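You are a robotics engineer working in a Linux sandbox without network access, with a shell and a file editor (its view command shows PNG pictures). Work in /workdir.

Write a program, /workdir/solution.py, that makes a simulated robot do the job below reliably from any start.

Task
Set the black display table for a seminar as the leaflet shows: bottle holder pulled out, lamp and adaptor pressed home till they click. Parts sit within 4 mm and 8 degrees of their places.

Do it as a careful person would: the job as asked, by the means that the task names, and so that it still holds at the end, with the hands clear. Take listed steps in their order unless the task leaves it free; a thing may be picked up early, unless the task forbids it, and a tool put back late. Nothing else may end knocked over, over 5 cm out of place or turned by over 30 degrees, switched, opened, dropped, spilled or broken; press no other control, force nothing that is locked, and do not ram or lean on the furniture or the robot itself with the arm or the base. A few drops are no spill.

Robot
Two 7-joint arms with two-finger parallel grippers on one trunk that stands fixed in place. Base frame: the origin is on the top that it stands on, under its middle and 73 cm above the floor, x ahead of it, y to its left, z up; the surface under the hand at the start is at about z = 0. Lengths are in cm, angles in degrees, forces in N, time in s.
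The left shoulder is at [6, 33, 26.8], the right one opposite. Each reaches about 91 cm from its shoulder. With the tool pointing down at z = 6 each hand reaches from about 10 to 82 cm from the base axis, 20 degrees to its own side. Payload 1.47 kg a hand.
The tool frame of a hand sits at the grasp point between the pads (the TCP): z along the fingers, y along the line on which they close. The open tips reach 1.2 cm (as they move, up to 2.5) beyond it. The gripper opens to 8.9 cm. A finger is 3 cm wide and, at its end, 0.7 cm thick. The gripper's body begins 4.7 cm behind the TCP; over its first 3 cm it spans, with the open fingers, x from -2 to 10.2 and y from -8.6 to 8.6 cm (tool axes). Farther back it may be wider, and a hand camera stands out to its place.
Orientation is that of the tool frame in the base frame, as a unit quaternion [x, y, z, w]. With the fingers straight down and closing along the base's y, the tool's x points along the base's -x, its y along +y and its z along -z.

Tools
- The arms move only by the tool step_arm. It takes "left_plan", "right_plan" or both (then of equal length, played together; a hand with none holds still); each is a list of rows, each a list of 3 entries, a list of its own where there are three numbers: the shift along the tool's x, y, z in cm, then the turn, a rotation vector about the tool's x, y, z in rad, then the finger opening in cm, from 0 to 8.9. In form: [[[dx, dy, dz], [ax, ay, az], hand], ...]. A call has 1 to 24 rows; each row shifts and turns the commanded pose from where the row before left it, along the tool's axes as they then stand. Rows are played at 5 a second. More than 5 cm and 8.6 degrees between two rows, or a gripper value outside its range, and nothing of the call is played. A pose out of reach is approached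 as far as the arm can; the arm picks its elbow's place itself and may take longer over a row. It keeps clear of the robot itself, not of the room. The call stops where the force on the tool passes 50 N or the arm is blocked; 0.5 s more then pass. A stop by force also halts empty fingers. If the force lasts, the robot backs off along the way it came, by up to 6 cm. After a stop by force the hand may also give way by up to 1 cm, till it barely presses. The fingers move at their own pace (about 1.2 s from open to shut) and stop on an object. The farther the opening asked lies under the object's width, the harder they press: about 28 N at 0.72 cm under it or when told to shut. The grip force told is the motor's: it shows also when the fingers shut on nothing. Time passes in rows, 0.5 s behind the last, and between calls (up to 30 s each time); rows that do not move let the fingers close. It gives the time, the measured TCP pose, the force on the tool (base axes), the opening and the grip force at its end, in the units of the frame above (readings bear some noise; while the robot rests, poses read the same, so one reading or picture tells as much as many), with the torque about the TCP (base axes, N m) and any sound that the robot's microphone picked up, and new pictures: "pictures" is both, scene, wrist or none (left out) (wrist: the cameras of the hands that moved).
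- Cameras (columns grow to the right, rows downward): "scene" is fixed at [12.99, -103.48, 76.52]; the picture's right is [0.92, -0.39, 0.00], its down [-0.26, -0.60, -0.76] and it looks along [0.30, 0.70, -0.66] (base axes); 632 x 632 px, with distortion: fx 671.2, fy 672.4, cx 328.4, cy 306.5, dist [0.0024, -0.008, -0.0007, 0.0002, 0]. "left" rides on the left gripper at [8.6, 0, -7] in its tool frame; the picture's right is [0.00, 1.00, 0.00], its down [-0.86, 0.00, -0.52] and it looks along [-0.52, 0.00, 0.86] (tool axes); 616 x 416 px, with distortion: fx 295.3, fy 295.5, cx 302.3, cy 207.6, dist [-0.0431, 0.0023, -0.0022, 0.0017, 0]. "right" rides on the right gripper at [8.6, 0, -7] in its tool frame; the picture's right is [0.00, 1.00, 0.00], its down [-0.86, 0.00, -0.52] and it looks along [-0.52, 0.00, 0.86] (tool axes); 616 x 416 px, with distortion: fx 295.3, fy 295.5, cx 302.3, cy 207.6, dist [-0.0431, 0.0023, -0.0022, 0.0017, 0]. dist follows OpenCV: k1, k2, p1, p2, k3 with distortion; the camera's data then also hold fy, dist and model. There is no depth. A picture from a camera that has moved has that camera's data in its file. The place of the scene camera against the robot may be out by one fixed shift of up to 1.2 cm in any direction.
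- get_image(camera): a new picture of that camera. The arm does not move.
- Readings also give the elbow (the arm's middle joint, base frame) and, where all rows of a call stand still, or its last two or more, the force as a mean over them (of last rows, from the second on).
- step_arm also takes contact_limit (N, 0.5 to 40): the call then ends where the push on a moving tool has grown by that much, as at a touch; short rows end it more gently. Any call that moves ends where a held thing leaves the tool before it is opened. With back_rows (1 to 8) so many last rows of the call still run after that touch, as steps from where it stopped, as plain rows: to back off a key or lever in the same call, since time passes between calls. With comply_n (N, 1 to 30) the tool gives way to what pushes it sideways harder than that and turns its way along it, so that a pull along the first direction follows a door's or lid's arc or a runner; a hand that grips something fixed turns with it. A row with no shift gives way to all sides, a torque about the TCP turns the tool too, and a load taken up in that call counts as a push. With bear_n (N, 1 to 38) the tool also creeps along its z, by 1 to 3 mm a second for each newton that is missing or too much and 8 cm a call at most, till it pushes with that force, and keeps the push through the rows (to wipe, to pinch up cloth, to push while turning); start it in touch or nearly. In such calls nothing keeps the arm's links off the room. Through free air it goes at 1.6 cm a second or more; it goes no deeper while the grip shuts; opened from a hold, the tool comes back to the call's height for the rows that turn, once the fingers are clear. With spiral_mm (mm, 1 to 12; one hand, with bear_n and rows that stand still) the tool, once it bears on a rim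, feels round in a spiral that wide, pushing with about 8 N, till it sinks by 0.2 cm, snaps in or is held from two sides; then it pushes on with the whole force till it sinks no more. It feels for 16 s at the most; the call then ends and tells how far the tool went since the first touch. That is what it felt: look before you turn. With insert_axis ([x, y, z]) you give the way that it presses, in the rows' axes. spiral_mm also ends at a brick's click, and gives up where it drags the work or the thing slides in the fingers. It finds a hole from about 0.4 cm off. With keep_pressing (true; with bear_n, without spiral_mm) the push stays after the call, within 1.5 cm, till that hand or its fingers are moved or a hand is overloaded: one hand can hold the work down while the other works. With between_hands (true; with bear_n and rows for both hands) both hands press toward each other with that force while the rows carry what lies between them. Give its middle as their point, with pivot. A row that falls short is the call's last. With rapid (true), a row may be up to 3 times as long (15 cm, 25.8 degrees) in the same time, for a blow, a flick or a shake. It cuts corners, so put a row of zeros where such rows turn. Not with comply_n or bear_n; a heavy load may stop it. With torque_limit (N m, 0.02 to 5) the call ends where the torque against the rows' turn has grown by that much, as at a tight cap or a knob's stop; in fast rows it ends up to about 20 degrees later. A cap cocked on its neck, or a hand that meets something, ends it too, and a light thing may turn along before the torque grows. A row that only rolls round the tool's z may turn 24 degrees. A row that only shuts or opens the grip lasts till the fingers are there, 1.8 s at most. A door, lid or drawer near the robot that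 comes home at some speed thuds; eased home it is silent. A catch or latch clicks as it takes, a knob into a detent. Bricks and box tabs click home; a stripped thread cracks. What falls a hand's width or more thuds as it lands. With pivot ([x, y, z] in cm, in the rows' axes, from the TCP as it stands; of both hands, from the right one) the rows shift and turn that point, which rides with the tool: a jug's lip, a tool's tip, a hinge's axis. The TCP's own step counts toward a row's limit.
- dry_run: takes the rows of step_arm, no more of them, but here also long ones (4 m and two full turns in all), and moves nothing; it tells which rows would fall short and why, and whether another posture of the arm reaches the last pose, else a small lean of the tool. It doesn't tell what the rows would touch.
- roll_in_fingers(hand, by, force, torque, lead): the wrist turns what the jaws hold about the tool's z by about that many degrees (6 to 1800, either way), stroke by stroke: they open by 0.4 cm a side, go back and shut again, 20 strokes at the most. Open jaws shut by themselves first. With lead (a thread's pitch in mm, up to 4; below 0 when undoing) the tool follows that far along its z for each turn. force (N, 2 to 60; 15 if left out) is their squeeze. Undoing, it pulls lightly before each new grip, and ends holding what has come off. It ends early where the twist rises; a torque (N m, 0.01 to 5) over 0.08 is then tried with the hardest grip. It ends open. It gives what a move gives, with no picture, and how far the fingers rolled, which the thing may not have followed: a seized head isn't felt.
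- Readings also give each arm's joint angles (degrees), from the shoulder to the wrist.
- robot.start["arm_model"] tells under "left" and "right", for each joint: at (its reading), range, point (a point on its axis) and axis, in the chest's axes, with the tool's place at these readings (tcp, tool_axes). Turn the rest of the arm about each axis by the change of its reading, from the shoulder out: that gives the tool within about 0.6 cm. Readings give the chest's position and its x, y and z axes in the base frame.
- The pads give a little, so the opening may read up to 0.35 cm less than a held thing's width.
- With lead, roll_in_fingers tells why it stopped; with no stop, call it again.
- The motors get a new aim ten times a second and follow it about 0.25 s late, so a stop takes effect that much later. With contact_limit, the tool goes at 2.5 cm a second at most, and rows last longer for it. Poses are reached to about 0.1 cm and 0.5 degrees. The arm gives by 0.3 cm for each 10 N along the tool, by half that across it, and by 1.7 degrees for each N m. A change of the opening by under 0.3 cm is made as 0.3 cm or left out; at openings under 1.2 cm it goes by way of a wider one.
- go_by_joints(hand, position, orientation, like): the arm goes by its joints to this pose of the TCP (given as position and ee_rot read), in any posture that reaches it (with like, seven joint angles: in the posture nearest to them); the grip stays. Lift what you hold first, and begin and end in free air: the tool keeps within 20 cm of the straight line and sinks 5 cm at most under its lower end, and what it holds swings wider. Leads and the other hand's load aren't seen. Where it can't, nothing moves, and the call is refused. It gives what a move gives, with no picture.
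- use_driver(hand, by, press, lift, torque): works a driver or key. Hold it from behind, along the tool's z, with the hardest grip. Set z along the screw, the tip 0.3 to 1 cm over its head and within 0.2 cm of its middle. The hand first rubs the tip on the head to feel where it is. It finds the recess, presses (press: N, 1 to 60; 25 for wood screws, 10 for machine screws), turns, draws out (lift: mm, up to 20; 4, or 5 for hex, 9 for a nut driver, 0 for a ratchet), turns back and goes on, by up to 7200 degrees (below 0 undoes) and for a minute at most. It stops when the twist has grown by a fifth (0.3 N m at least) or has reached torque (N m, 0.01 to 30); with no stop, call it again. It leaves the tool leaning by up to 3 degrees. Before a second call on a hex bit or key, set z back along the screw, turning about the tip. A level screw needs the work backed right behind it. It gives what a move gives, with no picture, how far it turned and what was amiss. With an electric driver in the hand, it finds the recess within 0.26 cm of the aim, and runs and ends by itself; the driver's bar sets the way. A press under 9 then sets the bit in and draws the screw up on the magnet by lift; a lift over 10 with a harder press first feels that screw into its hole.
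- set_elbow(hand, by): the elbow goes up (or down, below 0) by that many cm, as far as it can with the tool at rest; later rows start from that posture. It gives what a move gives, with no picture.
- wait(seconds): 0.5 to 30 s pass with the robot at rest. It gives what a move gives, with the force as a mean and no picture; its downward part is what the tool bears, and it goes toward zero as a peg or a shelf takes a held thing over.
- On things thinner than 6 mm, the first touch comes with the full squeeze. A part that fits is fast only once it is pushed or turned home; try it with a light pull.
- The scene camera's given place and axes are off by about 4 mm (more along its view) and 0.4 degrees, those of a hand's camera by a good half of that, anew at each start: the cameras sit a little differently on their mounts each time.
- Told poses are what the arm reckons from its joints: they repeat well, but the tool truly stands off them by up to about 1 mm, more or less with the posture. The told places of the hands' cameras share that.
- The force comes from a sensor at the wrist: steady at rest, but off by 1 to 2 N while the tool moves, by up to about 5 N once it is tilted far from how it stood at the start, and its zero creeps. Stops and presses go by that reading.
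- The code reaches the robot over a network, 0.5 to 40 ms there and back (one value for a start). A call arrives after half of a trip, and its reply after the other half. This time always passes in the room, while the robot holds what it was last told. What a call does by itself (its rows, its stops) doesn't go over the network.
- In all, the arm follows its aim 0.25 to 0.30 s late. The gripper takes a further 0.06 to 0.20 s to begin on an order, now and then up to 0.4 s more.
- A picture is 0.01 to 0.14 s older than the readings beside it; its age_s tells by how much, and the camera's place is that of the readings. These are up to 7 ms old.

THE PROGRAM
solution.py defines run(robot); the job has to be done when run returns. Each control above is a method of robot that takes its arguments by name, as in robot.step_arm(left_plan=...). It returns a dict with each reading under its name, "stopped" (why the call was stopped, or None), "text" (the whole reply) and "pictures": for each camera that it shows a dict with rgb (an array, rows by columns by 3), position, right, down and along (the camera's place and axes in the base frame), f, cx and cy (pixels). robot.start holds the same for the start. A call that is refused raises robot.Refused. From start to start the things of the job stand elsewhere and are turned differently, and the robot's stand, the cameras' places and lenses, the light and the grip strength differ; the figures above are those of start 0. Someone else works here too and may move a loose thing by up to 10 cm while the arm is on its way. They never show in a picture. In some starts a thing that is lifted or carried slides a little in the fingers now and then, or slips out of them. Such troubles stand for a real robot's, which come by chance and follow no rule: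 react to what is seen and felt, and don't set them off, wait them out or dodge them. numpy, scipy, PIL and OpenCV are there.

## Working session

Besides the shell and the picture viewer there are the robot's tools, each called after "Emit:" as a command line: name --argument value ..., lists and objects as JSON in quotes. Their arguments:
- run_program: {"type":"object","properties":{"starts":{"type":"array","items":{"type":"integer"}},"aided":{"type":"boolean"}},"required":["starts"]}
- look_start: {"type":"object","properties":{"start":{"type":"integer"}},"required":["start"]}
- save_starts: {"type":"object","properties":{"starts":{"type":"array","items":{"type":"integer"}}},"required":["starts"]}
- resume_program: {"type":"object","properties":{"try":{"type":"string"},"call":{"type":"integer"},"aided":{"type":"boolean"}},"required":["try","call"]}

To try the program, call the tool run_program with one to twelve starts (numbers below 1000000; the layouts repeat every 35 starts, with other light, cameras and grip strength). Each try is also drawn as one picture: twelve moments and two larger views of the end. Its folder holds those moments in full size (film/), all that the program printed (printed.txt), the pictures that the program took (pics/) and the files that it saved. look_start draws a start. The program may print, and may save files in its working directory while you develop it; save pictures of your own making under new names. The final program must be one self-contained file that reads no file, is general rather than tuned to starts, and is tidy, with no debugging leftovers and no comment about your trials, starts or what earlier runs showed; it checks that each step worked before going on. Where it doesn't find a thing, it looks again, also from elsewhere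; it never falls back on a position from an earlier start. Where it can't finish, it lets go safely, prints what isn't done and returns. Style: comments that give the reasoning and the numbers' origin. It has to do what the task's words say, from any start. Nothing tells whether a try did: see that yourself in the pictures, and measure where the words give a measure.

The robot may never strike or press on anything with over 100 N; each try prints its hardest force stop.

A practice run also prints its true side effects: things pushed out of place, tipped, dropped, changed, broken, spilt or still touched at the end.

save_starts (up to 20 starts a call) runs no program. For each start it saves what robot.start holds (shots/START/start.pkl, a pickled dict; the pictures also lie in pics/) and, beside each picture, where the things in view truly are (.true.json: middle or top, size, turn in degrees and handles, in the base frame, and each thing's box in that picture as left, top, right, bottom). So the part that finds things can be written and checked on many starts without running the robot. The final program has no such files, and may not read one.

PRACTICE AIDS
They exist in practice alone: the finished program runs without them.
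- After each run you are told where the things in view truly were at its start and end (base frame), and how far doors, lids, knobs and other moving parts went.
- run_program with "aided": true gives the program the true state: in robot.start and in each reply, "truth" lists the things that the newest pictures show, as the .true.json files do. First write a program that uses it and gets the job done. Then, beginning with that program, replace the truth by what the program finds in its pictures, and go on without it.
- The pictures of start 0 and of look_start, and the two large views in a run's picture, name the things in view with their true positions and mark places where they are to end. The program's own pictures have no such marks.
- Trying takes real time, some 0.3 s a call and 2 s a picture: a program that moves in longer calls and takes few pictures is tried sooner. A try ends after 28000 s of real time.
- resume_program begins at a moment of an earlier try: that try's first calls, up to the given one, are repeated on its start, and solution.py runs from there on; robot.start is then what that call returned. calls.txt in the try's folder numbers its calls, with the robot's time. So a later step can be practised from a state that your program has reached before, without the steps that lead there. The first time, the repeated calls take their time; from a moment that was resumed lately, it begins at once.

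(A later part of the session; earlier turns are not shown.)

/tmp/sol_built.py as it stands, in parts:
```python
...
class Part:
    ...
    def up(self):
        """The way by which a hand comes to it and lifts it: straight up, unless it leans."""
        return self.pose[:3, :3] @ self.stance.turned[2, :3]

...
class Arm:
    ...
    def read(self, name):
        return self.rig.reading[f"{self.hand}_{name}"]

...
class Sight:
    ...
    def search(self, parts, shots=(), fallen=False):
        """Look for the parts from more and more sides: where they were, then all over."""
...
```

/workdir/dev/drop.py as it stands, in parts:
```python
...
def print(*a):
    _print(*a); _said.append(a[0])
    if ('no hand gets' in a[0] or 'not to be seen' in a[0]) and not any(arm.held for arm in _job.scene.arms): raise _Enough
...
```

Emit:
run_program --starts '[204,205,206,208,209,212,213,214]' --aided true

```text
start 204: the program ran to its end; ended at 2440 s after 1543 calls; force stops 0; side effects: none; picture: runs/022_start204/film.png
truly, at the start (base frame, cm): small bottle middle [8.3, 15.1, 8.3], turned -103.0 degrees; display tablet middle [37.2, -28.5, 8.1], turned 2.0 degrees; phone middle [37.4, -33.2, 8.2], turned 2.0 degrees; board marker middle [26.4, 38.4, 7.1], turned -87.0 degrees; board marker middle [26.7, 32.4, 7.1], turned -87.0 degrees; pen block middle [11.1, -6.0, 2.2], turned 116.0 degrees; lamp post middle [35.9, 32.7, 9.7], turned -87.0 degrees; lamp head middle [4.0, -15.8, 1.0], turned -168.0 degrees; mains adaptor middle [16.2, 9.9, 3.0], turned -90.0 degrees; leaflet middle [52.0, 1.0, 20.0], turned -86.0 degrees; display table bottle holder middle [30.5, 21.4, 5.0], slid to 0.0 (shut 0.0, open 8.6); marker board middle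 [31.2, 35.4, 1.8], turned -87.0 degrees; model table middle [22.1, 53.5, 2.7], turned -90.0 degrees; adaptor rest middle [18.9, -2.6, 1.3], turned -90.0 degrees; device block middle [37.3, -30.9, 1.5], turned -88.0 degrees; model table rest middle [22.4, 58.2, 1.4], turned -90.0 degrees
truly, at the end (base frame, cm): small bottle middle [8.3, 15.1, 8.3], turned -103.0 degrees; display tablet middle [37.3, -28.4, 8.1], turned 3.0 degrees; phone middle [37.4, -33.2, 10.0], turned 8.0 degrees; board marker middle [34.5, 11.5, 11.4], turned 12.0 degrees; board marker middle [34.6, 8.3, 11.4], turned 47.0 degrees; pen block middle [34.5, 9.9, 6.9], turned -90.0 degrees; lamp post middle [34.6, -19.3, 12.7], turned 0.0 degrees; lamp head middle [4.2, -5.8, 1.3], turned 62.0 degrees; mains adaptor middle [35.1, -7.2, 8.3], turned 90.0 degrees
truly, parts that move: display table bottle holder slides from 0 (shut) to 86 (open) mm: 0 at the start, 0 to 86 on the way, 86 at the end
Trouble: the pen block was let fall
Trouble: the fingers met something at the pen block
Trouble: the fingers met something at the pen block
Trouble: the fingers met something at the pen block
Trouble: the pen block did not go home
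Trouble: the first marker was let fall
Trouble: the second marker was let fall
Trouble: the adaptor was let fall
Trouble: the lamp post was let fall
Trouble: the lamp head was let fall
Trouble: no free way for the right arm
Trouble: no free way for the right arm
Trouble: no free way for the right arm
Trouble: no free way for the right arm
Trouble: no free way for the right arm
Trouble: no free way for the right arm
Trouble: the bottle was let fall
Trouble: no free way for the right arm
Trouble: no free way for the right arm
Trouble: no free way for the right arm
Trouble: no free way for the right arm
Trouble: no free way for the right arm
Trouble: no free way for the right arm
Trouble: the tablet was let fall
Trouble: no free way for the right arm
Trouble: no free way for the right arm
Trouble: no free way for the right arm
Trouble: no free way for the right arm
Trouble: no free way for the right arm
Trouble: no free way for the right arm
Trouble: the phone was let fall
Trouble: no free way for the right arm
Trouble: no free way for the right arm
Trouble: no free way for the right arm
Trouble: no free way for the right arm
Trouble: no free way for the right arm
Trouble: no free way for the right arm
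Trouble: no free way for the right arm
Trouble: no free way for the right arm
Trouble: no free way for the right arm
Trouble: no free way for the right arm
Trouble: no free way for the right arm
Trouble: no free way for the right arm
Trouble: no free way for the right arm

start 205: the program ran to its end; ended at 1966 s after 1052 calls; force stops 0; side effects: none; picture: runs/022_start205/film.png
truly, at the start (base frame, cm): small bottle middle [15.1, -2.1, 8.3], turned 43.0 degrees; display tablet middle [40.2, -34.9, 8.1], turned -2.0 degrees; phone middle [40.0, -39.6, 8.2], turned -2.0 degrees; board marker middle [39.1, 34.8, 7.1], turned -53.0 degrees; board marker middle [42.7, 29.9, 7.1], turned -53.0 degrees; pen block middle [20.4, 28.9, 2.2], turned 87.0 degrees; lamp post middle [50.2, 35.3, 9.7], turned -53.0 degrees; lamp head middle [12.7, -16.1, 1.0], turned 62.0 degrees; mains adaptor middle [25.6, 13.3, 3.0], turned 74.0 degrees; leaflet middle [58.2, -1.4, 20.0], turned -90.0 degrees; display table bottle holder middle [35.5, 16.4, 5.0], slid to 0.0 (shut 0.0, open 8.6); adaptor rest middle [23.9, -7.6, 1.3], turned -90.0 degrees; marker board middle [44.8, 35.0, 1.8], turned -53.0 degrees; model table middle [27.2, 48.4, 2.7], turned -90.0 degrees; device block middle [40.1, -37.3, 1.5], turned -92.0 degrees; model table rest middle [27.4, 53.1, 1.4], turned -90.0 degrees
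truly, at the end (base frame, cm): small bottle middle [25.5, 16.5, 9.5], turned 131.0 degrees; display tablet middle [28.9, -3.2, 11.3], turned 90.0 degrees; phone middle [42.6, -48.0, 1.9], turned -3.0 degrees; board marker middle [39.7, 6.5, 11.4], turned -176.0 degrees; board marker middle [35.7, 21.9, 0.7], turned 102.0 degrees; pen block middle [39.6, 4.9, 6.9], turned 90.0 degrees; lamp post middle [39.6, -24.3, 12.7], turned 0.0 degrees; lamp head middle [8.7, -12.8, 1.0], turned 61.0 degrees; mains adaptor middle [40.1, -12.2, 8.3], turned -90.0 degrees
truly, parts that move: display table bottle holder slides from 0 (shut) to 86 (open) mm: 0 at the start, 0 to 86 on the way, 86 at the end
Trouble: the pen block was let fall
Trouble: the first marker was let fall
Trouble: the first marker is not to be seen
Trouble: the second marker was let fall
Trouble: the adaptor was let fall
Trouble: the bottle was let fall
Trouble: the lamp post was let fall
Trouble: the lamp head was let fall
Trouble: the lamp head is not to be seen
Trouble: the left arm did not arrive: stopped (left hand): the held thing left the tool; the commanded pose is now the measured one
Trouble: the tablet was let fall
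Trouble: the phone was let fall
Trouble: the phone is no longer where it was
Trouble: no hand gets at the phone

start 206: the program ran to its end; ended at 1686 s after 1057 calls; force stops 0; side effects: none; picture: runs/022_start206/film.png
truly, at the start (base frame, cm): small bottle middle [16.4, 21.2, 8.3], turned 17.0 degrees; display tablet middle [32.3, -35.2, 8.1], turned -5.0 degrees; phone middle [31.8, -40.0, 8.2], turned -5.0 degrees; board marker middle [39.8, 35.0, 7.1], turned -83.0 degrees; board marker middle [40.5, 29.0, 7.1], turned -83.0 degrees; pen block middle [25.3, 21.7, 2.2], turned -96.0 degrees; lamp post middle [49.6, 29.9, 9.7], turned -83.0 degrees; lamp head middle [21.7, -16.1, 1.0], turned 22.0 degrees; mains adaptor middle [25.6, 12.5, 3.0], turned -59.0 degrees; display table bottle holder middle [35.5, 16.4, 5.0], slid to 0.0 (shut 0.0, open 8.6); leaflet middle [57.1, 0.5, 20.0], turned -91.0 degrees; marker board middle [44.8, 32.3, 1.8], turned -83.0 degrees; model table middle [27.2, 48.4, 2.7], turned -90.0 degrees; adaptor rest middle [23.9, -7.6, 1.3], turned -90.0 degrees; model table rest middle [27.4, 53.1, 1.4], turned -90.0 degrees; model star base middle [44.2, 56.9, 2.2], turned -90.0 degrees
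truly, at the end (base frame, cm): small bottle middle [25.5, 16.4, 9.5], turned -80.0 degrees; display tablet middle [6.1, 1.0, 0.5], turned 32.0 degrees; phone middle [29.1, -20.5, 11.5], turned 90.0 degrees; board marker middle [39.7, 6.6, 11.4], turned 146.0 degrees; board marker middle [39.7, 3.3, 11.4], turned 91.0 degrees; pen block middle [39.6, 4.9, 6.9], turned 90.0 degrees; lamp post middle [39.6, -24.3, 12.7], turned 0.0 degrees; lamp head middle [42.9, -9.8, 8.0], turned 92.0 degrees; mains adaptor middle [40.1, -12.0, 8.3], turned 90.0 degrees
truly, parts that move: display table bottle holder slides from 0 (shut) to 86 (open) mm: 0 at the start, 0 to 85.8 on the way, 85.8 at the end
Trouble: the bottle was let fall
Trouble: the pen block was let fall
Trouble: the first marker was let fall
Trouble: the second marker was let fall
Trouble: the adaptor was let fall
Trouble: the lamp post was let fall
Trouble: the lamp head was let fall
Trouble: no hand gets at the lamp head
Trouble: the tablet was let fall
Trouble: the tablet was not gripped: the fingers shut to 0.0 cm
Trouble: the tablet was not gripped: the fingers shut to 0.0 cm
Trouble: the tablet was not gripped: the fingers shut to 0.0 cm
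Trouble: the tablet was not gripped: the fingers shut to 0.0 cm
Trouble: the tablet was not gripped: the fingers shut to 0.0 cm
Trouble: the tablet was not gripped: the fingers shut to 0.0 cm
Trouble: the phone was let fall

start 208: the program ran to its end; ended at 974 s after 629 calls; force stops 0; side effects: none; picture: runs/022_start208/film.png
truly, at the start (base frame, cm): small bottle middle [9.2, -17.6, 8.3], turned -78.0 degrees; display tablet middle [33.3, -64.6, 8.1], turned 0.0 degrees; phone middle [33.3, -69.3, 8.2], turned 0.0 degrees; board marker middle [38.2, 3.1, 7.1], turned -86.0 degrees; board marker middle [38.7, -2.9, 7.1], turned -86.0 degrees; pen block middle [20.0, -23.8, 2.2], turned -115.0 degrees; lamp post middle [47.9, -2.4, 9.7], turned -86.0 degrees; lamp head middle [17.6, -56.1, 1.0], turned 73.0 degrees; mains adaptor middle [21.5, -5.2, 3.0], turned 60.0 degrees; grey castor wheel middle [13.3, -81.8, 0.9], turned -90.0 degrees; display table bottle holder middle [30.5, -13.6, 5.0], slid to 0.0 (shut 0.0, open 8.6); grey castor wheel middle [13.3, -90.2, 0.9], turned -90.0 degrees; marker board middle [43.2, 0.2, 1.8], turned -86.0 degrees; castor stem middle [13.3, -97.5, 2.8], turned -90.0 degrees; castor body middle [27.5, -87.3, 2.8], turned -90.0 degrees; body rest middle [28.0, -87.2, 1.5], turned -90.0 degrees
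truly, at the end (base frame, cm): small bottle middle [9.2, -17.6, 8.3], turned -78.0 degrees; display tablet middle [23.9, -33.5, 11.2], turned 90.0 degrees; phone middle [24.1, -50.5, 11.5], turned 90.0 degrees; board marker middle [34.6, -23.4, 11.4], turned -10.0 degrees; board marker middle [34.6, -26.7, 11.4], turned 5.0 degrees; pen block middle [34.6, -25.1, 6.9], turned 90.0 degrees; lamp post middle [34.6, -54.3, 12.7], turned 0.0 degrees; lamp head middle [34.7, -48.7, 21.0], turned -91.0 degrees; mains adaptor middle [24.5, -6.8, 1.5], turned 71.0 degrees
truly, parts that move: display table bottle holder slides from 0 (shut) to 86 (open) mm: 0 at the start, 0 to 0 on the way, 0 at the end
Trouble: the pen block was let fall
Trouble: the right hand fell short of its aim
Trouble: the first marker was let fall
Trouble: the second marker was let fall
Trouble: the adaptor was let fall
Trouble: no hand gets at the adaptor
Trouble: the lamp post was let fall
Trouble: the lamp head was let fall
Trouble: no hand gets at the bottle holder's knob
Trouble: the tablet was let fall
Trouble: the phone was let fall

start 209: the program ran to its end; ended at 1263 s after 843 calls; force stops 0; side effects: none; picture: runs/022_start209/film.png
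truly, at the start (base frame, cm): small bottle middle [11.9, -2.0, 8.3], turned 76.0 degrees; display tablet middle [31.7, -55.9, 8.1], turned 2.0 degrees; phone middle [31.9, -60.6, 8.2], turned 2.0 degrees; board marker middle [45.9, 16.7, 7.1], turned -112.0 degrees; board marker middle [43.6, 11.2, 7.1], turned -112.0 degrees; pen block middle [21.7, -2.3, 2.2], turned -36.0 degrees; lamp post middle [52.0, 7.5, 9.7], turned -112.0 degrees; lamp head middle [14.5, -44.4, 1.0], turned -102.0 degrees; mains adaptor middle [23.5, -15.7, 3.0], turned 89.0 degrees; display table bottle holder middle [35.5, -3.6, 5.0], slid to 0.0 (shut 0.0, open 8.6); leaflet middle [55.5, -22.6, 20.0], turned -86.0 degrees; grey castor wheel middle [18.3, -71.8, 0.9], turned -90.0 degrees; grey castor wheel middle [18.3, -80.2, 0.9], turned -90.0 degrees; marker board middle [49.0, 12.0, 1.8], turned -112.0 degrees; castor stem middle [18.3, -87.5, 2.8], turned -90.0 degrees; brake disc middle [16.7, -91.8, 2.3], turned -90.0 degrees
truly, at the end (base frame, cm): small bottle middle [11.9, -2.0, 8.3], turned 76.0 degrees; display tablet middle [28.9, -23.4, 11.3], turned 90.0 degrees; phone middle [29.1, -40.5, 11.5], turned 90.0 degrees; board marker middle [39.6, -13.5, 11.4], turned 157.0 degrees; board marker middle [39.6, -16.8, 11.4], turned 12.0 degrees; pen block middle [39.6, -15.1, 6.9], turned -90.0 degrees; lamp post middle [39.6, -44.3, 12.7], turned 0.0 degrees; lamp head middle [26.1, -43.3, 1.3], turned -100.0 degrees; mains adaptor middle [40.1, -32.0, 8.3], turned 90.0 degrees
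truly, parts that move: display table bottle holder slides from 0 (shut) to 86 (open) mm: 0 at the start, 0 to 86 on the way, 86 at the end
Trouble: the pen block is no longer where it was
Trouble: the pen block was let fall
Trouble: the first marker was let fall
Trouble: the second marker was let fall
Trouble: the adaptor was let fall
Trouble: the lamp post was let fall
Trouble: the lamp head was let fall
Trouble: no hand gets at the lamp head
Trouble: the bottle holder is not all the way out
Trouble: the bottle holder is not all the way out
Trouble: the bottle holder is not all the way out
Trouble: the bottle holder is not all the way out
Trouble: the bottle holder is not all the way out
Trouble: the bottle holder is not all the way out
Trouble: the bottle holder is not all the way out
Trouble: the tablet was let fall
Trouble: the phone was let fall

start 212: the program ran to its end; ended at 1153 s after 753 calls; force stops 0; side effects: none; picture: runs/022_start212/film.png
truly, at the start (base frame, cm): small bottle middle [22.7, 24.9, 8.3], turned 89.0 degrees; display tablet middle [31.3, -35.5, 8.1], turned 2.0 degrees; phone middle [31.4, -40.2, 8.2], turned 2.0 degrees; board marker middle [32.0, 32.9, 7.1], turned -91.0 degrees; board marker middle [32.0, 26.9, 7.1], turned -91.0 degrees; pen block middle [26.4, 2.7, 2.2], turned 40.0 degrees; lamp post middle [41.2, 26.6, 9.7], turned -91.0 degrees; lamp head middle [21.8, -20.6, 1.0], turned 36.0 degrees; mains adaptor middle [15.1, -10.8, 3.0], turned -81.0 degrees; leaflet middle [57.5, -1.8, 20.0], turned -87.0 degrees; display table bottle holder middle [35.5, 16.4, 5.0], slid to 0.0 (shut 0.0, open 8.6); adaptor rest middle [23.9, -7.6, 1.3], turned -90.0 degrees; marker board middle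 [36.7, 29.7, 1.8], turned -91.0 degrees; device block middle [31.3, -37.9, 1.5], turned -88.0 degrees; model table middle [27.1, 48.5, 2.7], turned -90.0 degrees
truly, at the end (base frame, cm): small bottle middle [25.4, 16.2, 9.5], turned -116.0 degrees; display tablet middle [28.4, -35.5, 8.1], turned 2.0 degrees; phone middle [21.8, -27.9, 0.4], turned 95.0 degrees; board marker middle [39.5, 6.6, 11.4], turned -134.0 degrees; board marker middle [39.6, 3.3, 11.4], turned -3.0 degrees; pen block middle [39.5, 4.9, 6.9], turned 90.0 degrees; lamp post middle [39.6, -24.3, 12.7], turned -90.0 degrees; lamp head middle [39.5, -18.7, 21.1], turned -90.0 degrees; mains adaptor middle [40.1, -12.2, 8.3], turned -90.0 degrees
truly, parts that move: display table bottle holder slides from 0 (shut) to 86 (open) mm: 0 at the start, 0 to 86 on the way, 86 at the end
Trouble: the pen block was let fall
Trouble: the first marker was let fall
Trouble: the second marker was let fall
Trouble: the adaptor was let fall
Trouble: the lamp post was let fall
Trouble: the lamp head was let fall
Trouble: the bottle was let fall
Trouble: the tablet was let fall
Trouble: no hand gets at the tablet
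Trouble: the phone was let fall
Trouble: no hand gets at the phone

start 213: the program ran to its end; ended at 1654 s after 1035 calls; force stops 0; side effects: none; picture: runs/022_start213/film.png
truly, at the start (base frame, cm): small bottle middle [18.1, -9.1, 8.3], turned -73.0 degrees; display tablet middle [35.5, -62.9, 8.1], turned 5.0 degrees; phone middle [35.9, -67.6, 8.2], turned 5.0 degrees; board marker middle [33.1, 10.0, 7.1], turned -82.0 degrees; board marker middle [34.0, 4.0, 7.1], turned -82.0 degrees; pen block middle [19.3, -24.8, 2.2], turned 47.0 degrees; lamp post middle [43.2, 5.2, 9.7], turned -82.0 degrees; lamp head middle [9.6, -45.6, 1.0], turned -173.0 degrees; mains adaptor middle [21.2, -55.8, 3.0], turned 10.0 degrees; display table bottle holder middle [30.5, -13.6, 5.0], slid to 0.0 (shut 0.0, open 8.6); marker board middle [38.3, 7.5, 1.8], turned -82.0 degrees; leaflet middle [50.3, -29.1, 20.0], turned -86.0 degrees; grey castor wheel middle [13.3, -81.8, 0.9], turned -90.0 degrees; grey castor wheel middle [13.3, -90.2, 0.9], turned -90.0 degrees; model table middle [22.2, 18.4, 2.7], turned -90.0 degrees; castor stem middle [13.3, -97.5, 2.8], turned -90.0 degrees
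truly, at the end (base frame, cm): small bottle middle [20.5, -13.5, 9.5], turned -117.0 degrees; display tablet middle [-4.2, -55.0, 6.9], turned 175.0 degrees; phone middle [24.1, -50.5, 11.5], turned 90.0 degrees; board marker middle [33.1, 9.9, 7.1], turned -82.0 degrees; board marker middle [34.0, 4.0, 7.1], turned -82.0 degrees; pen block middle [6.1, -23.8, 1.6], turned 3.0 degrees; lamp post middle [34.6, -54.3, 12.7], turned -90.0 degrees; lamp head middle [34.6, -42.5, 8.0], turned -21.0 degrees; mains adaptor middle [21.9, -60.1, 1.5], turned 10.0 degrees
truly, parts that move: display table bottle holder slides from 0 (shut) to 86 (open) mm: 0 at the start, 0 to 86 on the way, 86 at the end
Trouble: the pen block was let fall
Trouble: the left arm did not arrive: stopped (left hand): the held thing left the tool; the commanded pose is now the measured one
Trouble: the fingers met something at the pen block
Trouble: no free way for the left arm
Trouble: no free way for the left arm
Trouble: no free way for the left arm
Trouble: no free way for the left arm
Trouble: no free way for the left arm
Trouble: no free way for the left arm
Trouble: no free way for the left arm
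Trouble: no free way for the left arm
Trouble: no free way for the left arm
Trouble: no free way for the left arm
Trouble: no free way for the left arm
Trouble: no free way for the left arm
Trouble: the lamp post was let fall
Trouble: the lamp head was let fall
Trouble: the lamp head did not go home
Trouble: the lamp head did not go home
Trouble: no hand gets at the lamp head
Trouble: the bottle was let fall
Trouble: the bottle did not stay where it was put
Trouble: the tablet was let fall
Trouble: the tablet was not gripped: the fingers shut to 0.0 cm
Trouble: the tablet was not gripped: the fingers shut to 0.0 cm
Trouble: the tablet was not gripped: the fingers shut to 0.0 cm
Trouble: the tablet was not gripped: the fingers shut to 0.0 cm
Trouble: the tablet was not gripped: the fingers shut to 0.0 cm
Trouble: the tablet was not gripped: the fingers shut to 0.0 cm
Trouble: the phone was let fall

start 214: the program ran to its end; ended at 1702 s after 1079 calls; force stops 0; side effects: none; picture: runs/022_start214/film.png
truly, at the start (base frame, cm): small bottle middle [17.8, 29.2, 8.3], turned 170.0 degrees; display tablet middle [30.1, -35.2, 8.1], turned -1.0 degrees; phone middle [30.0, -39.9, 8.2], turned -1.0 degrees; board marker middle [31.3, 32.2, 7.1], turned -74.0 degrees; board marker middle [32.9, 26.4, 7.1], turned -74.0 degrees; pen block middle [8.0, -5.2, 2.2], turned -103.0 degrees; lamp post middle [41.9, 28.7, 9.7], turned -74.0 degrees; lamp head middle [15.9, -15.8, 1.0], turned -15.0 degrees; mains adaptor middle [17.4, 14.2, 3.0], turned -65.0 degrees; leaflet middle [56.2, -5.5, 20.0], turned -89.0 degrees; marker board middle [36.7, 30.4, 1.8], turned -74.0 degrees; display table bottle holder middle [35.5, 16.4, 5.0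], slid to 0.0 (shut 0.0, open 8.6); model table middle [27.2, 48.4, 2.7], turned -90.0 degrees; model star base middle [44.2, 56.9, 2.2], turned -90.0 degrees; model table rest middle [27.4, 53.1, 1.4], turned -90.0 degrees; model bottle middle [31.8, 61.4, 3.5], turned -90.0 degrees
truly, at the end (base frame, cm): small bottle middle [25.3, 16.4, 9.5], turned 146.0 degrees; display tablet middle [12.1, -3.7, 0.5], turned 95.0 degrees; phone middle [33.3, -47.3, 2.6], turned 20.0 degrees; board marker middle [39.6, 6.5, 11.4], turned 142.0 degrees; board marker middle [39.6, 3.2, 11.4], turned 16.0 degrees; pen block middle [39.6, 4.9, 6.9], turned -90.0 degrees; lamp post middle [39.6, -24.3, 12.7], turned -90.0 degrees; lamp head middle [39.6, -18.7, 20.9], turned -90.0 degrees; mains adaptor middle [40.1, -12.2, 8.3], turned -90.0 degrees
truly, parts that move: display table bottle holder slides from 0 (shut) to 86 (open) mm: 0 at the start, 0 to 86 on the way, 86 at the end
Trouble: the pen block was let fall
Trouble: the pen block is no longer where it was
Trouble: the first marker was let fall
Trouble: the second marker was let fall
Trouble: the adaptor was let fall
Trouble: the lamp post was let fall
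Trouble: the lamp head was let fall
Trouble: the bottle was let fall
Trouble: the tablet was let fall
Trouble: the tablet was not gripped: the fingers shut to 0.0 cm
Trouble: the tablet was not gripped: the fingers shut to 0.0 cm
Trouble: the tablet was not gripped: the fingers shut to 0.0 cm
Trouble: the tablet was not gripped: the fingers shut to 0.0 cm
Trouble: the tablet was not gripped: the fingers shut to 0.0 cm
Trouble: the tablet was not gripped: the fingers shut to 0.0 cm
Trouble: the phone was let fall
Trouble: the phone is no longer where it was
Trouble: the phone was not gripped: the fingers shut to 0.0 cm
Trouble: no hand gets at the phone
```

```bash
cd /workdir; cat > dev/falls.py <<'EOF'
"""one line for each forced fall"""
import sys,re,glob
for d in sorted(g for a in sys.argv[1:] for g in glob.glob('/workdir/runs/'+a)):
    L=open(d+'/log.txt').read().split('\n'); cur=None; out=[]
    for l in L:
        if m:=re.match(r'DROPPED ([a-z ]+) (\d+) from (\[.*?\]) to (.*)',l): cur=[m[1].split()[-1],m[2],m[3].replace('.0',''),m[4]]; out.append(cur)
        elif cur is not None:
            if m:=re.match(r' +(\d+) locate ([a-z ]+) (\d+) \((\[.*?\]), .up., (\[.*?\])\)(.*)',l):
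                e=re.search(r'err (\[.*?\])',m[6]); e=max(map(abs,eval(e[1]))) if e else -1
                cur.append(('' if m[2].split()[-1]==cur[0] else m[2])+'@'+m[4]+('' if '1.0]' in m[5] and '-1.0]' not in m[5] else m[5])+(' E%.0f'%e if e>1 else ''))
            elif m:=re.match(r'!! (\d+) Trouble: (.*)',l):
                if 'let fall' not in m[2]:
                    t='!'+m[2].replace('the ','')[:28]
                    if t not in cur: cur.append(t)
            elif l.startswith('GAVEUP'): cur.append('GAVEUP')
            elif 'detour' in l and 'None' not in l and cur[0] in l: cur.append('det')
    print('#',d[-8:])
    for c in out:
        if len(sys.argv)>0 and any(x[0]=='!' or x=='GAVEUP' for x in c) : print('  ',' '.join(c[:11]).replace(', ',',').replace('-0.0','0').replace('0.0,','0,')[:300],'GAVEUP'*('GAVEUP' in c[11:]))
    print('   ok:',' '.join(c[0]+('/' if any('][' in x for x in c[4:]) else '') for c in out if not any(x[0]=='!' or x=='GAVEUP' for x in c)))
EOF
python3 dev/falls.py '022_*'
```

```text
# start204
   block 92 [-14,-9,13] [([-15.6,-11.9,3.0],-61.0,90)] @[-15.8,-11.7,3.0][-1.0,0,0.0] det !fingers met something at pen @[-15.7,-11.7,3.0][-1.0,0,0.0] det @[-15.7,-11.7,3.0][-1.0,0,0.0] det 
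   head 760 [0,-8,30] [([-20.5,-8.7,1.3],62.0,90)] @[-20.8,-8.6,1.3][0,-1.0,0.0] !no free way for right arm @[-20.6,-8.5,1.3][0,-1.0,0.0] @[-20.6,-8.4,1.3][0,-1.0,0.0] @[-20.4,-8.7,1.3][0,-1.0,0.0] @[-20.4,-8.7,1.3][0,-1.0,0.0] @[-20.4,-8.7,1.3][0,-1.0,0.0] GAVEUP
   bottle 927 [-16,12,19] [([-16.2,12.2,8.3],-103.0,0)] @[-16.2,12.2,8.3] !no free way for right arm @[-16.3,12.4,8.3] @[-16.3,12.4,8.3] @[-16.3,12.4,8.3] @[-16.3,12.4,8.3] @[-16.3,12.4,8.3] GAVEUP
   tablet 1151 [12,-32,17] [([12.5,-31.5,8.1],3.0,0)] @[12.5,-31.6,8.1] !no free way for right arm @[12.6,-31.6,8.1] @[12.5,-31.6,8.1] @[12.5,-31.6,8.1] @[12.6,-31.6,8.1] @[12.6,-31.6,8.1] GAVEUP
   phone 1296 [13,-36,18] [([12.6,-36.3,10.0],8.0,0)] @[12.6,-36.0,8.2] E2 !no free way for right arm @[12.7,-36.0,8.2] E2 @[12.6,-36.0,8.2] E2 @[12.6,-36.0,8.2] E2 @[12.6,-36.0,8.2] E2 @[12.6,-36.0,8.2] E2 GAVEUP
   ok: marker marker adaptor/ post
# start205
   marker 185 [13,32,18] [([9.3,36.8,7.1],-53.0,0),([6.0,23.7,0.7],102.0,90)] !first marker is not to be se GAVEUP 
   head 644 [-17,-14,10] [([-20.8,-10.9,1.0],61.0,180)] !lamp head is not to be seen GAVEUP !left arm did not arrive: sto bottle@[-4.7,10.6,8.3] 
   phone 933 [10,-38,18] [([13.3,-45.9,1.9],-3.0,102)] @[10.9,-38.0,8.2] E8 !phone is no longer where it  @[32.4,-24.0,7.1][0,-1.0,0] E22 !no hand gets at phone GAVEUP 
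   ok: block marker/ adaptor/ bottle post tablet
# start206
   head 590 [13,-18,28] [([13.2,-7.8,8.0],92.0,0)] @[13.4,-7.8,8.3][04,06,-1.0] !no hand gets at lamp head GAVEUP 
   tablet 724 [0,-4,26] [([-23.6,2.8,0.5],32.0,90)] @[0.9,-1.7,12.4][09,09,0.99] E25 !tablet was not gripped: fing @[2.8,-1.3,11.7] E26 @[2.9,-1.3,13.2] E27 @[2.8,-1.0,11.7] E26 @[2.9,-1.1,13.3] E27 @[2.8,-1.0,11.8] E26 GAVEUP
   ok: bottle block/ marker marker adaptor/ post phone
# start208
   block 109 [-5,8,12] [([-4.7,8.2,2.2],-113.0,0)] !right hand fell short of its @[-4.8,8.1,2.2] 
   adaptor 326 [-3,27,12] [([-0.1,25.2,1.5],71.0,90)] @[-0.1,25.1,1.5][0,1.0,0.0] !no hand gets at adaptor GAVEUP 
   head 427 [6,-21,31] [([-2.7,-18.8,1.0],-109.0,0)] @[-2.7,-18.9,1.0] !no hand gets at bottle holde GAVEUP 
   ok: marker marker post tablet phone
# start209
   head 554 [6,-16,26] [([-3.5,-21.3,1.3],-100,90)] @[-3.6,-21.3,1.3][0,1.0,0] !no hand gets at lamp head GAVEUP !bottle holder is not all way GAVEUP 
   ok: block marker marker/ adaptor/ post tablet phone
# start212
   tablet 656 [2,-33,17] [([-1.2,-34.1,8.1],2.0,4)] @[-1.3,-34.2,8.1] !no hand gets at tablet GAVEUP 
   phone 692 [4,-29,25] [([-7.8,-25.9,0.4],95.0,90)] @[-7.8,-25.9,0.5][0.01,-1.0,0.0] !no hand gets at phone GAVEUP 
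   ok: block marker marker/ adaptor/ post head bottle/
# start213
   block 100 [-5,7,12] [([-5.4,7.2,2.2],48.0,0)] @[-5.4,7.2,2.2] !left arm did not arrive: sto @[-18.5,8.2,1.6][0,1.0,0.0] det !fingers met something at pen !no free way for left arm GAVEUP GAVEUP
   head 336 [-13,-16,14] [([-19.6,-9.5,1.3],-136.0,90)] @[-19.7,-9.6,1.3][0,-1.0,0.0] det !lamp head did not go home @[8.7,-10,7.7] @[-5.5,-44.2,1.0] E34 !no hand gets at lamp head GAVEUP 
   bottle 656 [-7,23,18] [([-6.4,18.5,8.3],-73.0,0)] @[-6.5,18.5,8.3] det !bottle did not stay where it @[-10.5,37.1,8.3] 
   tablet 787 [3,-23,39] [([-28.9,-23.0,6.9],175.0,180)] @[3.0,-2.1,12.3][-0.11,0.03,0.99] E32 !tablet was not gripped: fing @[2.9,-1.6,12.3] E32 @[2.8,-1.6,12.3] E32 @[2.9,-1.4,12.3] E32 @[2.9,-1.5,12.3] E32 @[2.9,-1.5,12.3] E32 GAVEUP
   ok: post phone
# start214
   block 100 [-22,-3,12] [([-18.5,-3.1,1.6],-91.0,90)] @[-18.5,-3.0,1.6][0,1.0,0] !pen block is no longer where @[-15.0,1.4,1.6][0,1.0,0] 
   tablet 727 [0,-4,25] [([-17.5,-1.7,0.5],95.0,90)] @[2.3,-2.5,12.3][03,-0.11,0.99] E20 !tablet was not gripped: fing @[2.5,-1.3,13.4] E20 @[2.7,-1.1,12.3] E20 @[2.9,-1.0,12.3] E20 @[2.4,-0.6,13.3] E20 @[2.4,-0.8,13.4] E20 GAVEUP
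   phone 958 [0,-38,19] [([0.6,-37.8,10.0],24.0,0)] @[0.7,-38.7,8.2] E2 !phone is no longer where it  @[0.7,-38.9,8.2] E2 !phone was not gripped: finge @[3.9,-45.2,2.4][06,0.99,-0.13] !no hand gets at phone GAVEUP 
   ok: marker marker adaptor/ post head bottle
```

```bash
cd /workdir; grep -A7 "== pull" runs/022_start209/log.txt | head -18 | cut -c1-150; echo; sed -n '/DROPPED lamp head/,/GAVEUP/p' runs/022_start204/log.txt | head -12 | cut -c1-170; echo; sed -n '/DROPPED pen block/,/GAVEUP/p' runs/022_start213/log.txt | head -24 | cut -c1-170; echo; sed -n '/DROPPED pen block/,/== first/p' runs/022_start204/log.txt | grep -v "check\|locate\|ends" | head -40 | cut -c1-150
```

```text
== pull 601
  614 check bottle holder True 0.97/19 [0.17, 18.48, -0.0]
  623 check bottle holder True 0.64/70 [-8.17, 18.44, -0.0]
!! 623 Trouble: the bottle holder is not all the way out
== pull 623
  626 check bottle holder True 0.60/74 [-8.11, 18.42, -0.0]
   # 630 step_arm 970.7 stopped in row 3 (left hand): TOUCH
  635 check bottle holder True 0.60/74 [-8.14, 18.41, -0.0]
!! 635 Trouble: the bottle holder is not all the way out
== pull 635
  638 check bottle holder True 0.61/74 [-8.13, 18.44, -0.0]
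   # 642 step_arm 983.9 stopped in row 3 (left hand): TOUCH
  647 check bottle holder True 0.59/74 [-8.15, 18.43, -0.0]
!! 647 Trouble: the bottle holder is not all the way out
== pull 647
  650 check bottle holder True 0.55/75 [-8.13, 18.43, -0.0]
   # 654 step_arm 997.3 stopped in row 3 (left hand): TOUCH
  659 check bottle holder True 0.59/74 [-8.15, 18.45, -0.0]

DROPPED lamp head 760 from [0.0, -8.0, 30.0] to [([-20.5, -8.7, 1.3], 62.0, 90)]
!! 760 Trouble: the lamp head was let fall
  LETGO lamp head True [21.17, -8.21, 31.69]
  774 locate lamp head 4 ([-20.8, -8.6, 1.3], 'up', [0.0, -1.0, 0.0]) err [-0.37, 0.09, -0.0] yaw -0.2 tilt 90
!! 787 Trouble: no free way for the right arm
  802 locate lamp head 3 ([-20.6, -8.5, 1.3], 'up', [0.0, -1.0, 0.0]) err [-0.14, 0.24, -0.0] yaw 0.2 tilt 90
!! 815 Trouble: no free way for the right arm
  830 locate lamp head 3 ([-20.6, -8.4, 1.3], 'up', [0.0, -1.0, 0.0]) err [-0.13, 0.25, -0.0] yaw 0.0 tilt 90
!! 843 Trouble: no free way for the right arm
  857 locate lamp head 3 ([-20.4, -8.7, 1.3], 'up', [0.0, -1.0, 0.0]) err [0.02, -0.02, -0.0] yaw -0.1 tilt 90
!! 863 Trouble: no free way for the right arm
  872 locate lamp head 3 ([-20.4, -8.7, 1.3], 'up', [0.0, -1.0, 0.0]) err [0.02, -0.0, -0.0] yaw -0.1 tilt 90

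DROPPED pen block 100 from [-5.0, 7.0, 12.0] to [([-5.4, 7.2, 2.2], 48.0, 0)]
!! 100 Trouble: the pen block was let fall
  LETGO pen block True [19.42, -24.73, 14.35]
  127 locate pen block 4 ([-5.4, 7.2, 2.2], 'up', [0.0, -0.0, 1.0]) err [-0.0, -0.02, -0.0] yaw 0.4 tilt 0
  127 ends pen block 48.4 48.0
== pen block 127 215.7 cpu 35.3
  plan pen block left 1.12 width 3.2 tilt 0.0
  144 check pen block True 0.74/119 err [0.04, 0.01, -0.0] yaw 0.4 tilt 0
  147 check pen block True 0.71/119 err [0.06, 0.0, -0.0] yaw 0.6 tilt 0
  152 rest 0.72/106 moved [0.05, 0.04, -0.0] ang 0.0 err [0.1, 0.07, 0.0] yaw -0.1 tilt 0
   # 154 go_by_joints 270.1 stopped (left hand): the held thing left the tool; the commanded pose is now the measured one
!! 154 Trouble: the left arm did not arrive: stopped (left hand): the held thing left the tool; the commanded pose is now the measured one
  LETGO pen block True [23.33, -26.39, 18.11]
  181 locate pen block 4 ([-18.5, 8.2, 1.6], 'up', [0.0, 1.0, 0.0]) err [0.02, -0.09, -0.0] yaw 0.2 tilt 90
  188 ends pen block 3.18 3.0
== pen block 188 326.4 cpu 46.54
  detour pen block (np.float64(13.4), [32.6, -10.0, 8.3])
  plan pen block left 7.2 width 6.0 tilt 30.0
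  208 check pen block True 0.67/89 err [0.08, -0.1, -0.0] yaw -0.5 tilt 90
  211 check pen block True 0.46/77 err [0.08, -0.11, -0.0] yaw -0.8 tilt 90
   # 213 step_arm 379.6 stopped in row 4 (left hand): TOUCH
!! 214 Trouble: the fingers met something at the pen block
!! 214 Trouble: no free way for the left arm
!! 214 Trouble: no free way for the left arm

DROPPED pen block 92 from [-14.0, -9.0, 13.0] to [([-15.6, -11.9, 3.0], -61.0, 90)]
!! 92 Trouble: the pen block was let fall
  LETGO pen block True [11.3, -6.68, 16.5]
== pen block 106 185.1 cpu 33.26
  detour pen block (np.float64(21.7), [19.0, -21.0, 1.6])
  plan pen block left 15.32 width 4.4 tilt 60.72
   # 116 step_arm 215.8 stopped in row 4 (left hand): TOUCH
!! 117 Trouble: the fingers met something at the pen block
== pen block 132 234.2 cpu 48.98
  detour pen block (np.float64(25.7), [19.0, -21.0, 1.6])
  plan pen block left 19.29 width 4.4 tilt 60.72
   # 142 step_arm 264.9 stopped in row 4 (left hand): TOUCH
!! 143 Trouble: the fingers met something at the pen block
== pen block 158 283.2 cpu 64.92
  detour pen block (np.float64(29.7), [19.0, -21.0, 1.6])
  plan pen block left 23.28 width 4.4 tilt 60.72
   # 168 step_arm 313.5 stopped in row 4 (left hand): TOUCH
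!! 169 Trouble: the fingers met something at the pen block
== pen block 184 331.8 cpu 80.5
  detour pen block (np.float64(31.8), [19.0, -21.0, 1.6])
  plan pen block left 23.61 width 4.4 tilt 60.72
  198 rest 0.02/72 moved [0.0, 0.0, 0.0] ang 0.0 err [-0.22, -0.32, 0.18] yaw -6.3 tilt 95
  206 hand 0.01/69 0.16 moved [0.0, 0.0, 0.0] ang 0.0 err [-0.36, -0.28, 0.07] yaw 12.2 tilt 89
      shift [0.0, 0.0, 0.0] 0.00/0
  209 hand 0.01/69 0.23 moved [0.0, 0.0, 0.0] ang 0.0 err [-0.3, -0.34, 0.01] yaw 12.7 tilt 89
      shift [0.0, 0.0, 0.0] 0.00/0
   # 211 step_arm 385.1 stopped in row 4 (left hand): TOUCH
  211 insert True off [0.02, 0.03, 0.14]
  225 confirm pen block True 0.73/416 off 0.29 7.2 err [0.06, -0.17, -0.11] yaw 5.0 tilt 90
  detour pen block (np.float64(10.0), [29.5, 18.1, 8.9])
  plan pen block left 9.81 width 6.0 tilt 33.87
  238 rest 0.23/112 moved [0.0, 0.0, 0.0] ang 0.0 err [0.08, -0.61, -0.05] yaw 1.7 tilt 90
  245 hand 0.63/113 0.63 moved [0.0, 0.0, 0.0] ang 0.0 err [0.28, -0.07, -0.31] yaw -0.1 tilt 2
      shift [0.32, -0.21, 0.0] 0.82/22
  248 hand 0.66/113 0.65 moved [0.0, 0.0, 0.0] ang 0.0 err [0.22, -0.14, -0.33] yaw -0.0 tilt 3
      shift [0.36, -0.24, 0.0] 0.82/28
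   # 249 step_arm 439.9 stopped in row 2 (left hand): TOUCH
   # 250 step_arm 440.9 stopped in row 2 (left hand): TOUCH
  252 hand 0.63/113 0.63 moved [0.0, 0.0, 0.0] ang 0.0 err [0.27, -0.08, -0.34] yaw -0.1 tilt 2
   # 253 step_arm 443.2 stopped in row 3 (left hand): TOUCH
```

```bash
cd /workdir && wc -l src/* && ls dev runs | head -120
```

```text
   109 src/10_geometry.py
   176 src/20_shapes.py
   171 src/30_camera.py
   154 src/35_fitting.py
   360 src/40_parts.py
   156 src/50_arm.py
   285 src/55_motion.py
   198 src/60_planning.py
   298 src/70_sight.py
   309 src/80_job.py
  2216 total
dev:
base.py
build.py
cal1.pkl
calls.py
data.py
drop.py
dry.py
ds.py
e1.py
e2.py
e3.py
e4.py
e5.py
e6.py
e7.py
e8.py
ed.py
ep.py
fall.py
falls.py
kin.py
log.sh
m_table.py
meas.py
mont.py
nd.py
opt.py
ov.py
plantest.py
rec.py
refine.py
show.py
spy.py
stub.py
sum.sh
t10.py
t11.py
t12.py
t13.py
t14.py
t15.py
t16.py
t17.py
t18.py
t19.py
t2.py
t20.py
t21.py
t22.py
t23.py
t24.py
t25.py
t26.py
t27.py
t28.py
t29.py
t3.py
t30.py
t31.py
t32.py
t33.py
t34.py
t35.py
t36.py
t4.py
t5.py
t6.py
t7.py
t8.py
t9.py
t_find.py
truths.pkl
why.py

runs:
002_start1
004_start1
005_start1
006_start1
007_start1
008_start1
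009_start0
009_start8
010_start35
010_start36
010_start37
010_start38
010_start39
010_start40
010_start41
010_start42
010_start43
010_start44
010_start45
010_start46
011_start43
012_start43
013_start38
013_start43
014_start39
014_start43
015_start47
015_start61
015_start67
016_start102
016_start71
016_start80
016_start81
016_start82
016_start88
017_start102
017_start71
017_start80
017_start81
017_start88
018_start102
018_start52
018_start55
018_start71
```

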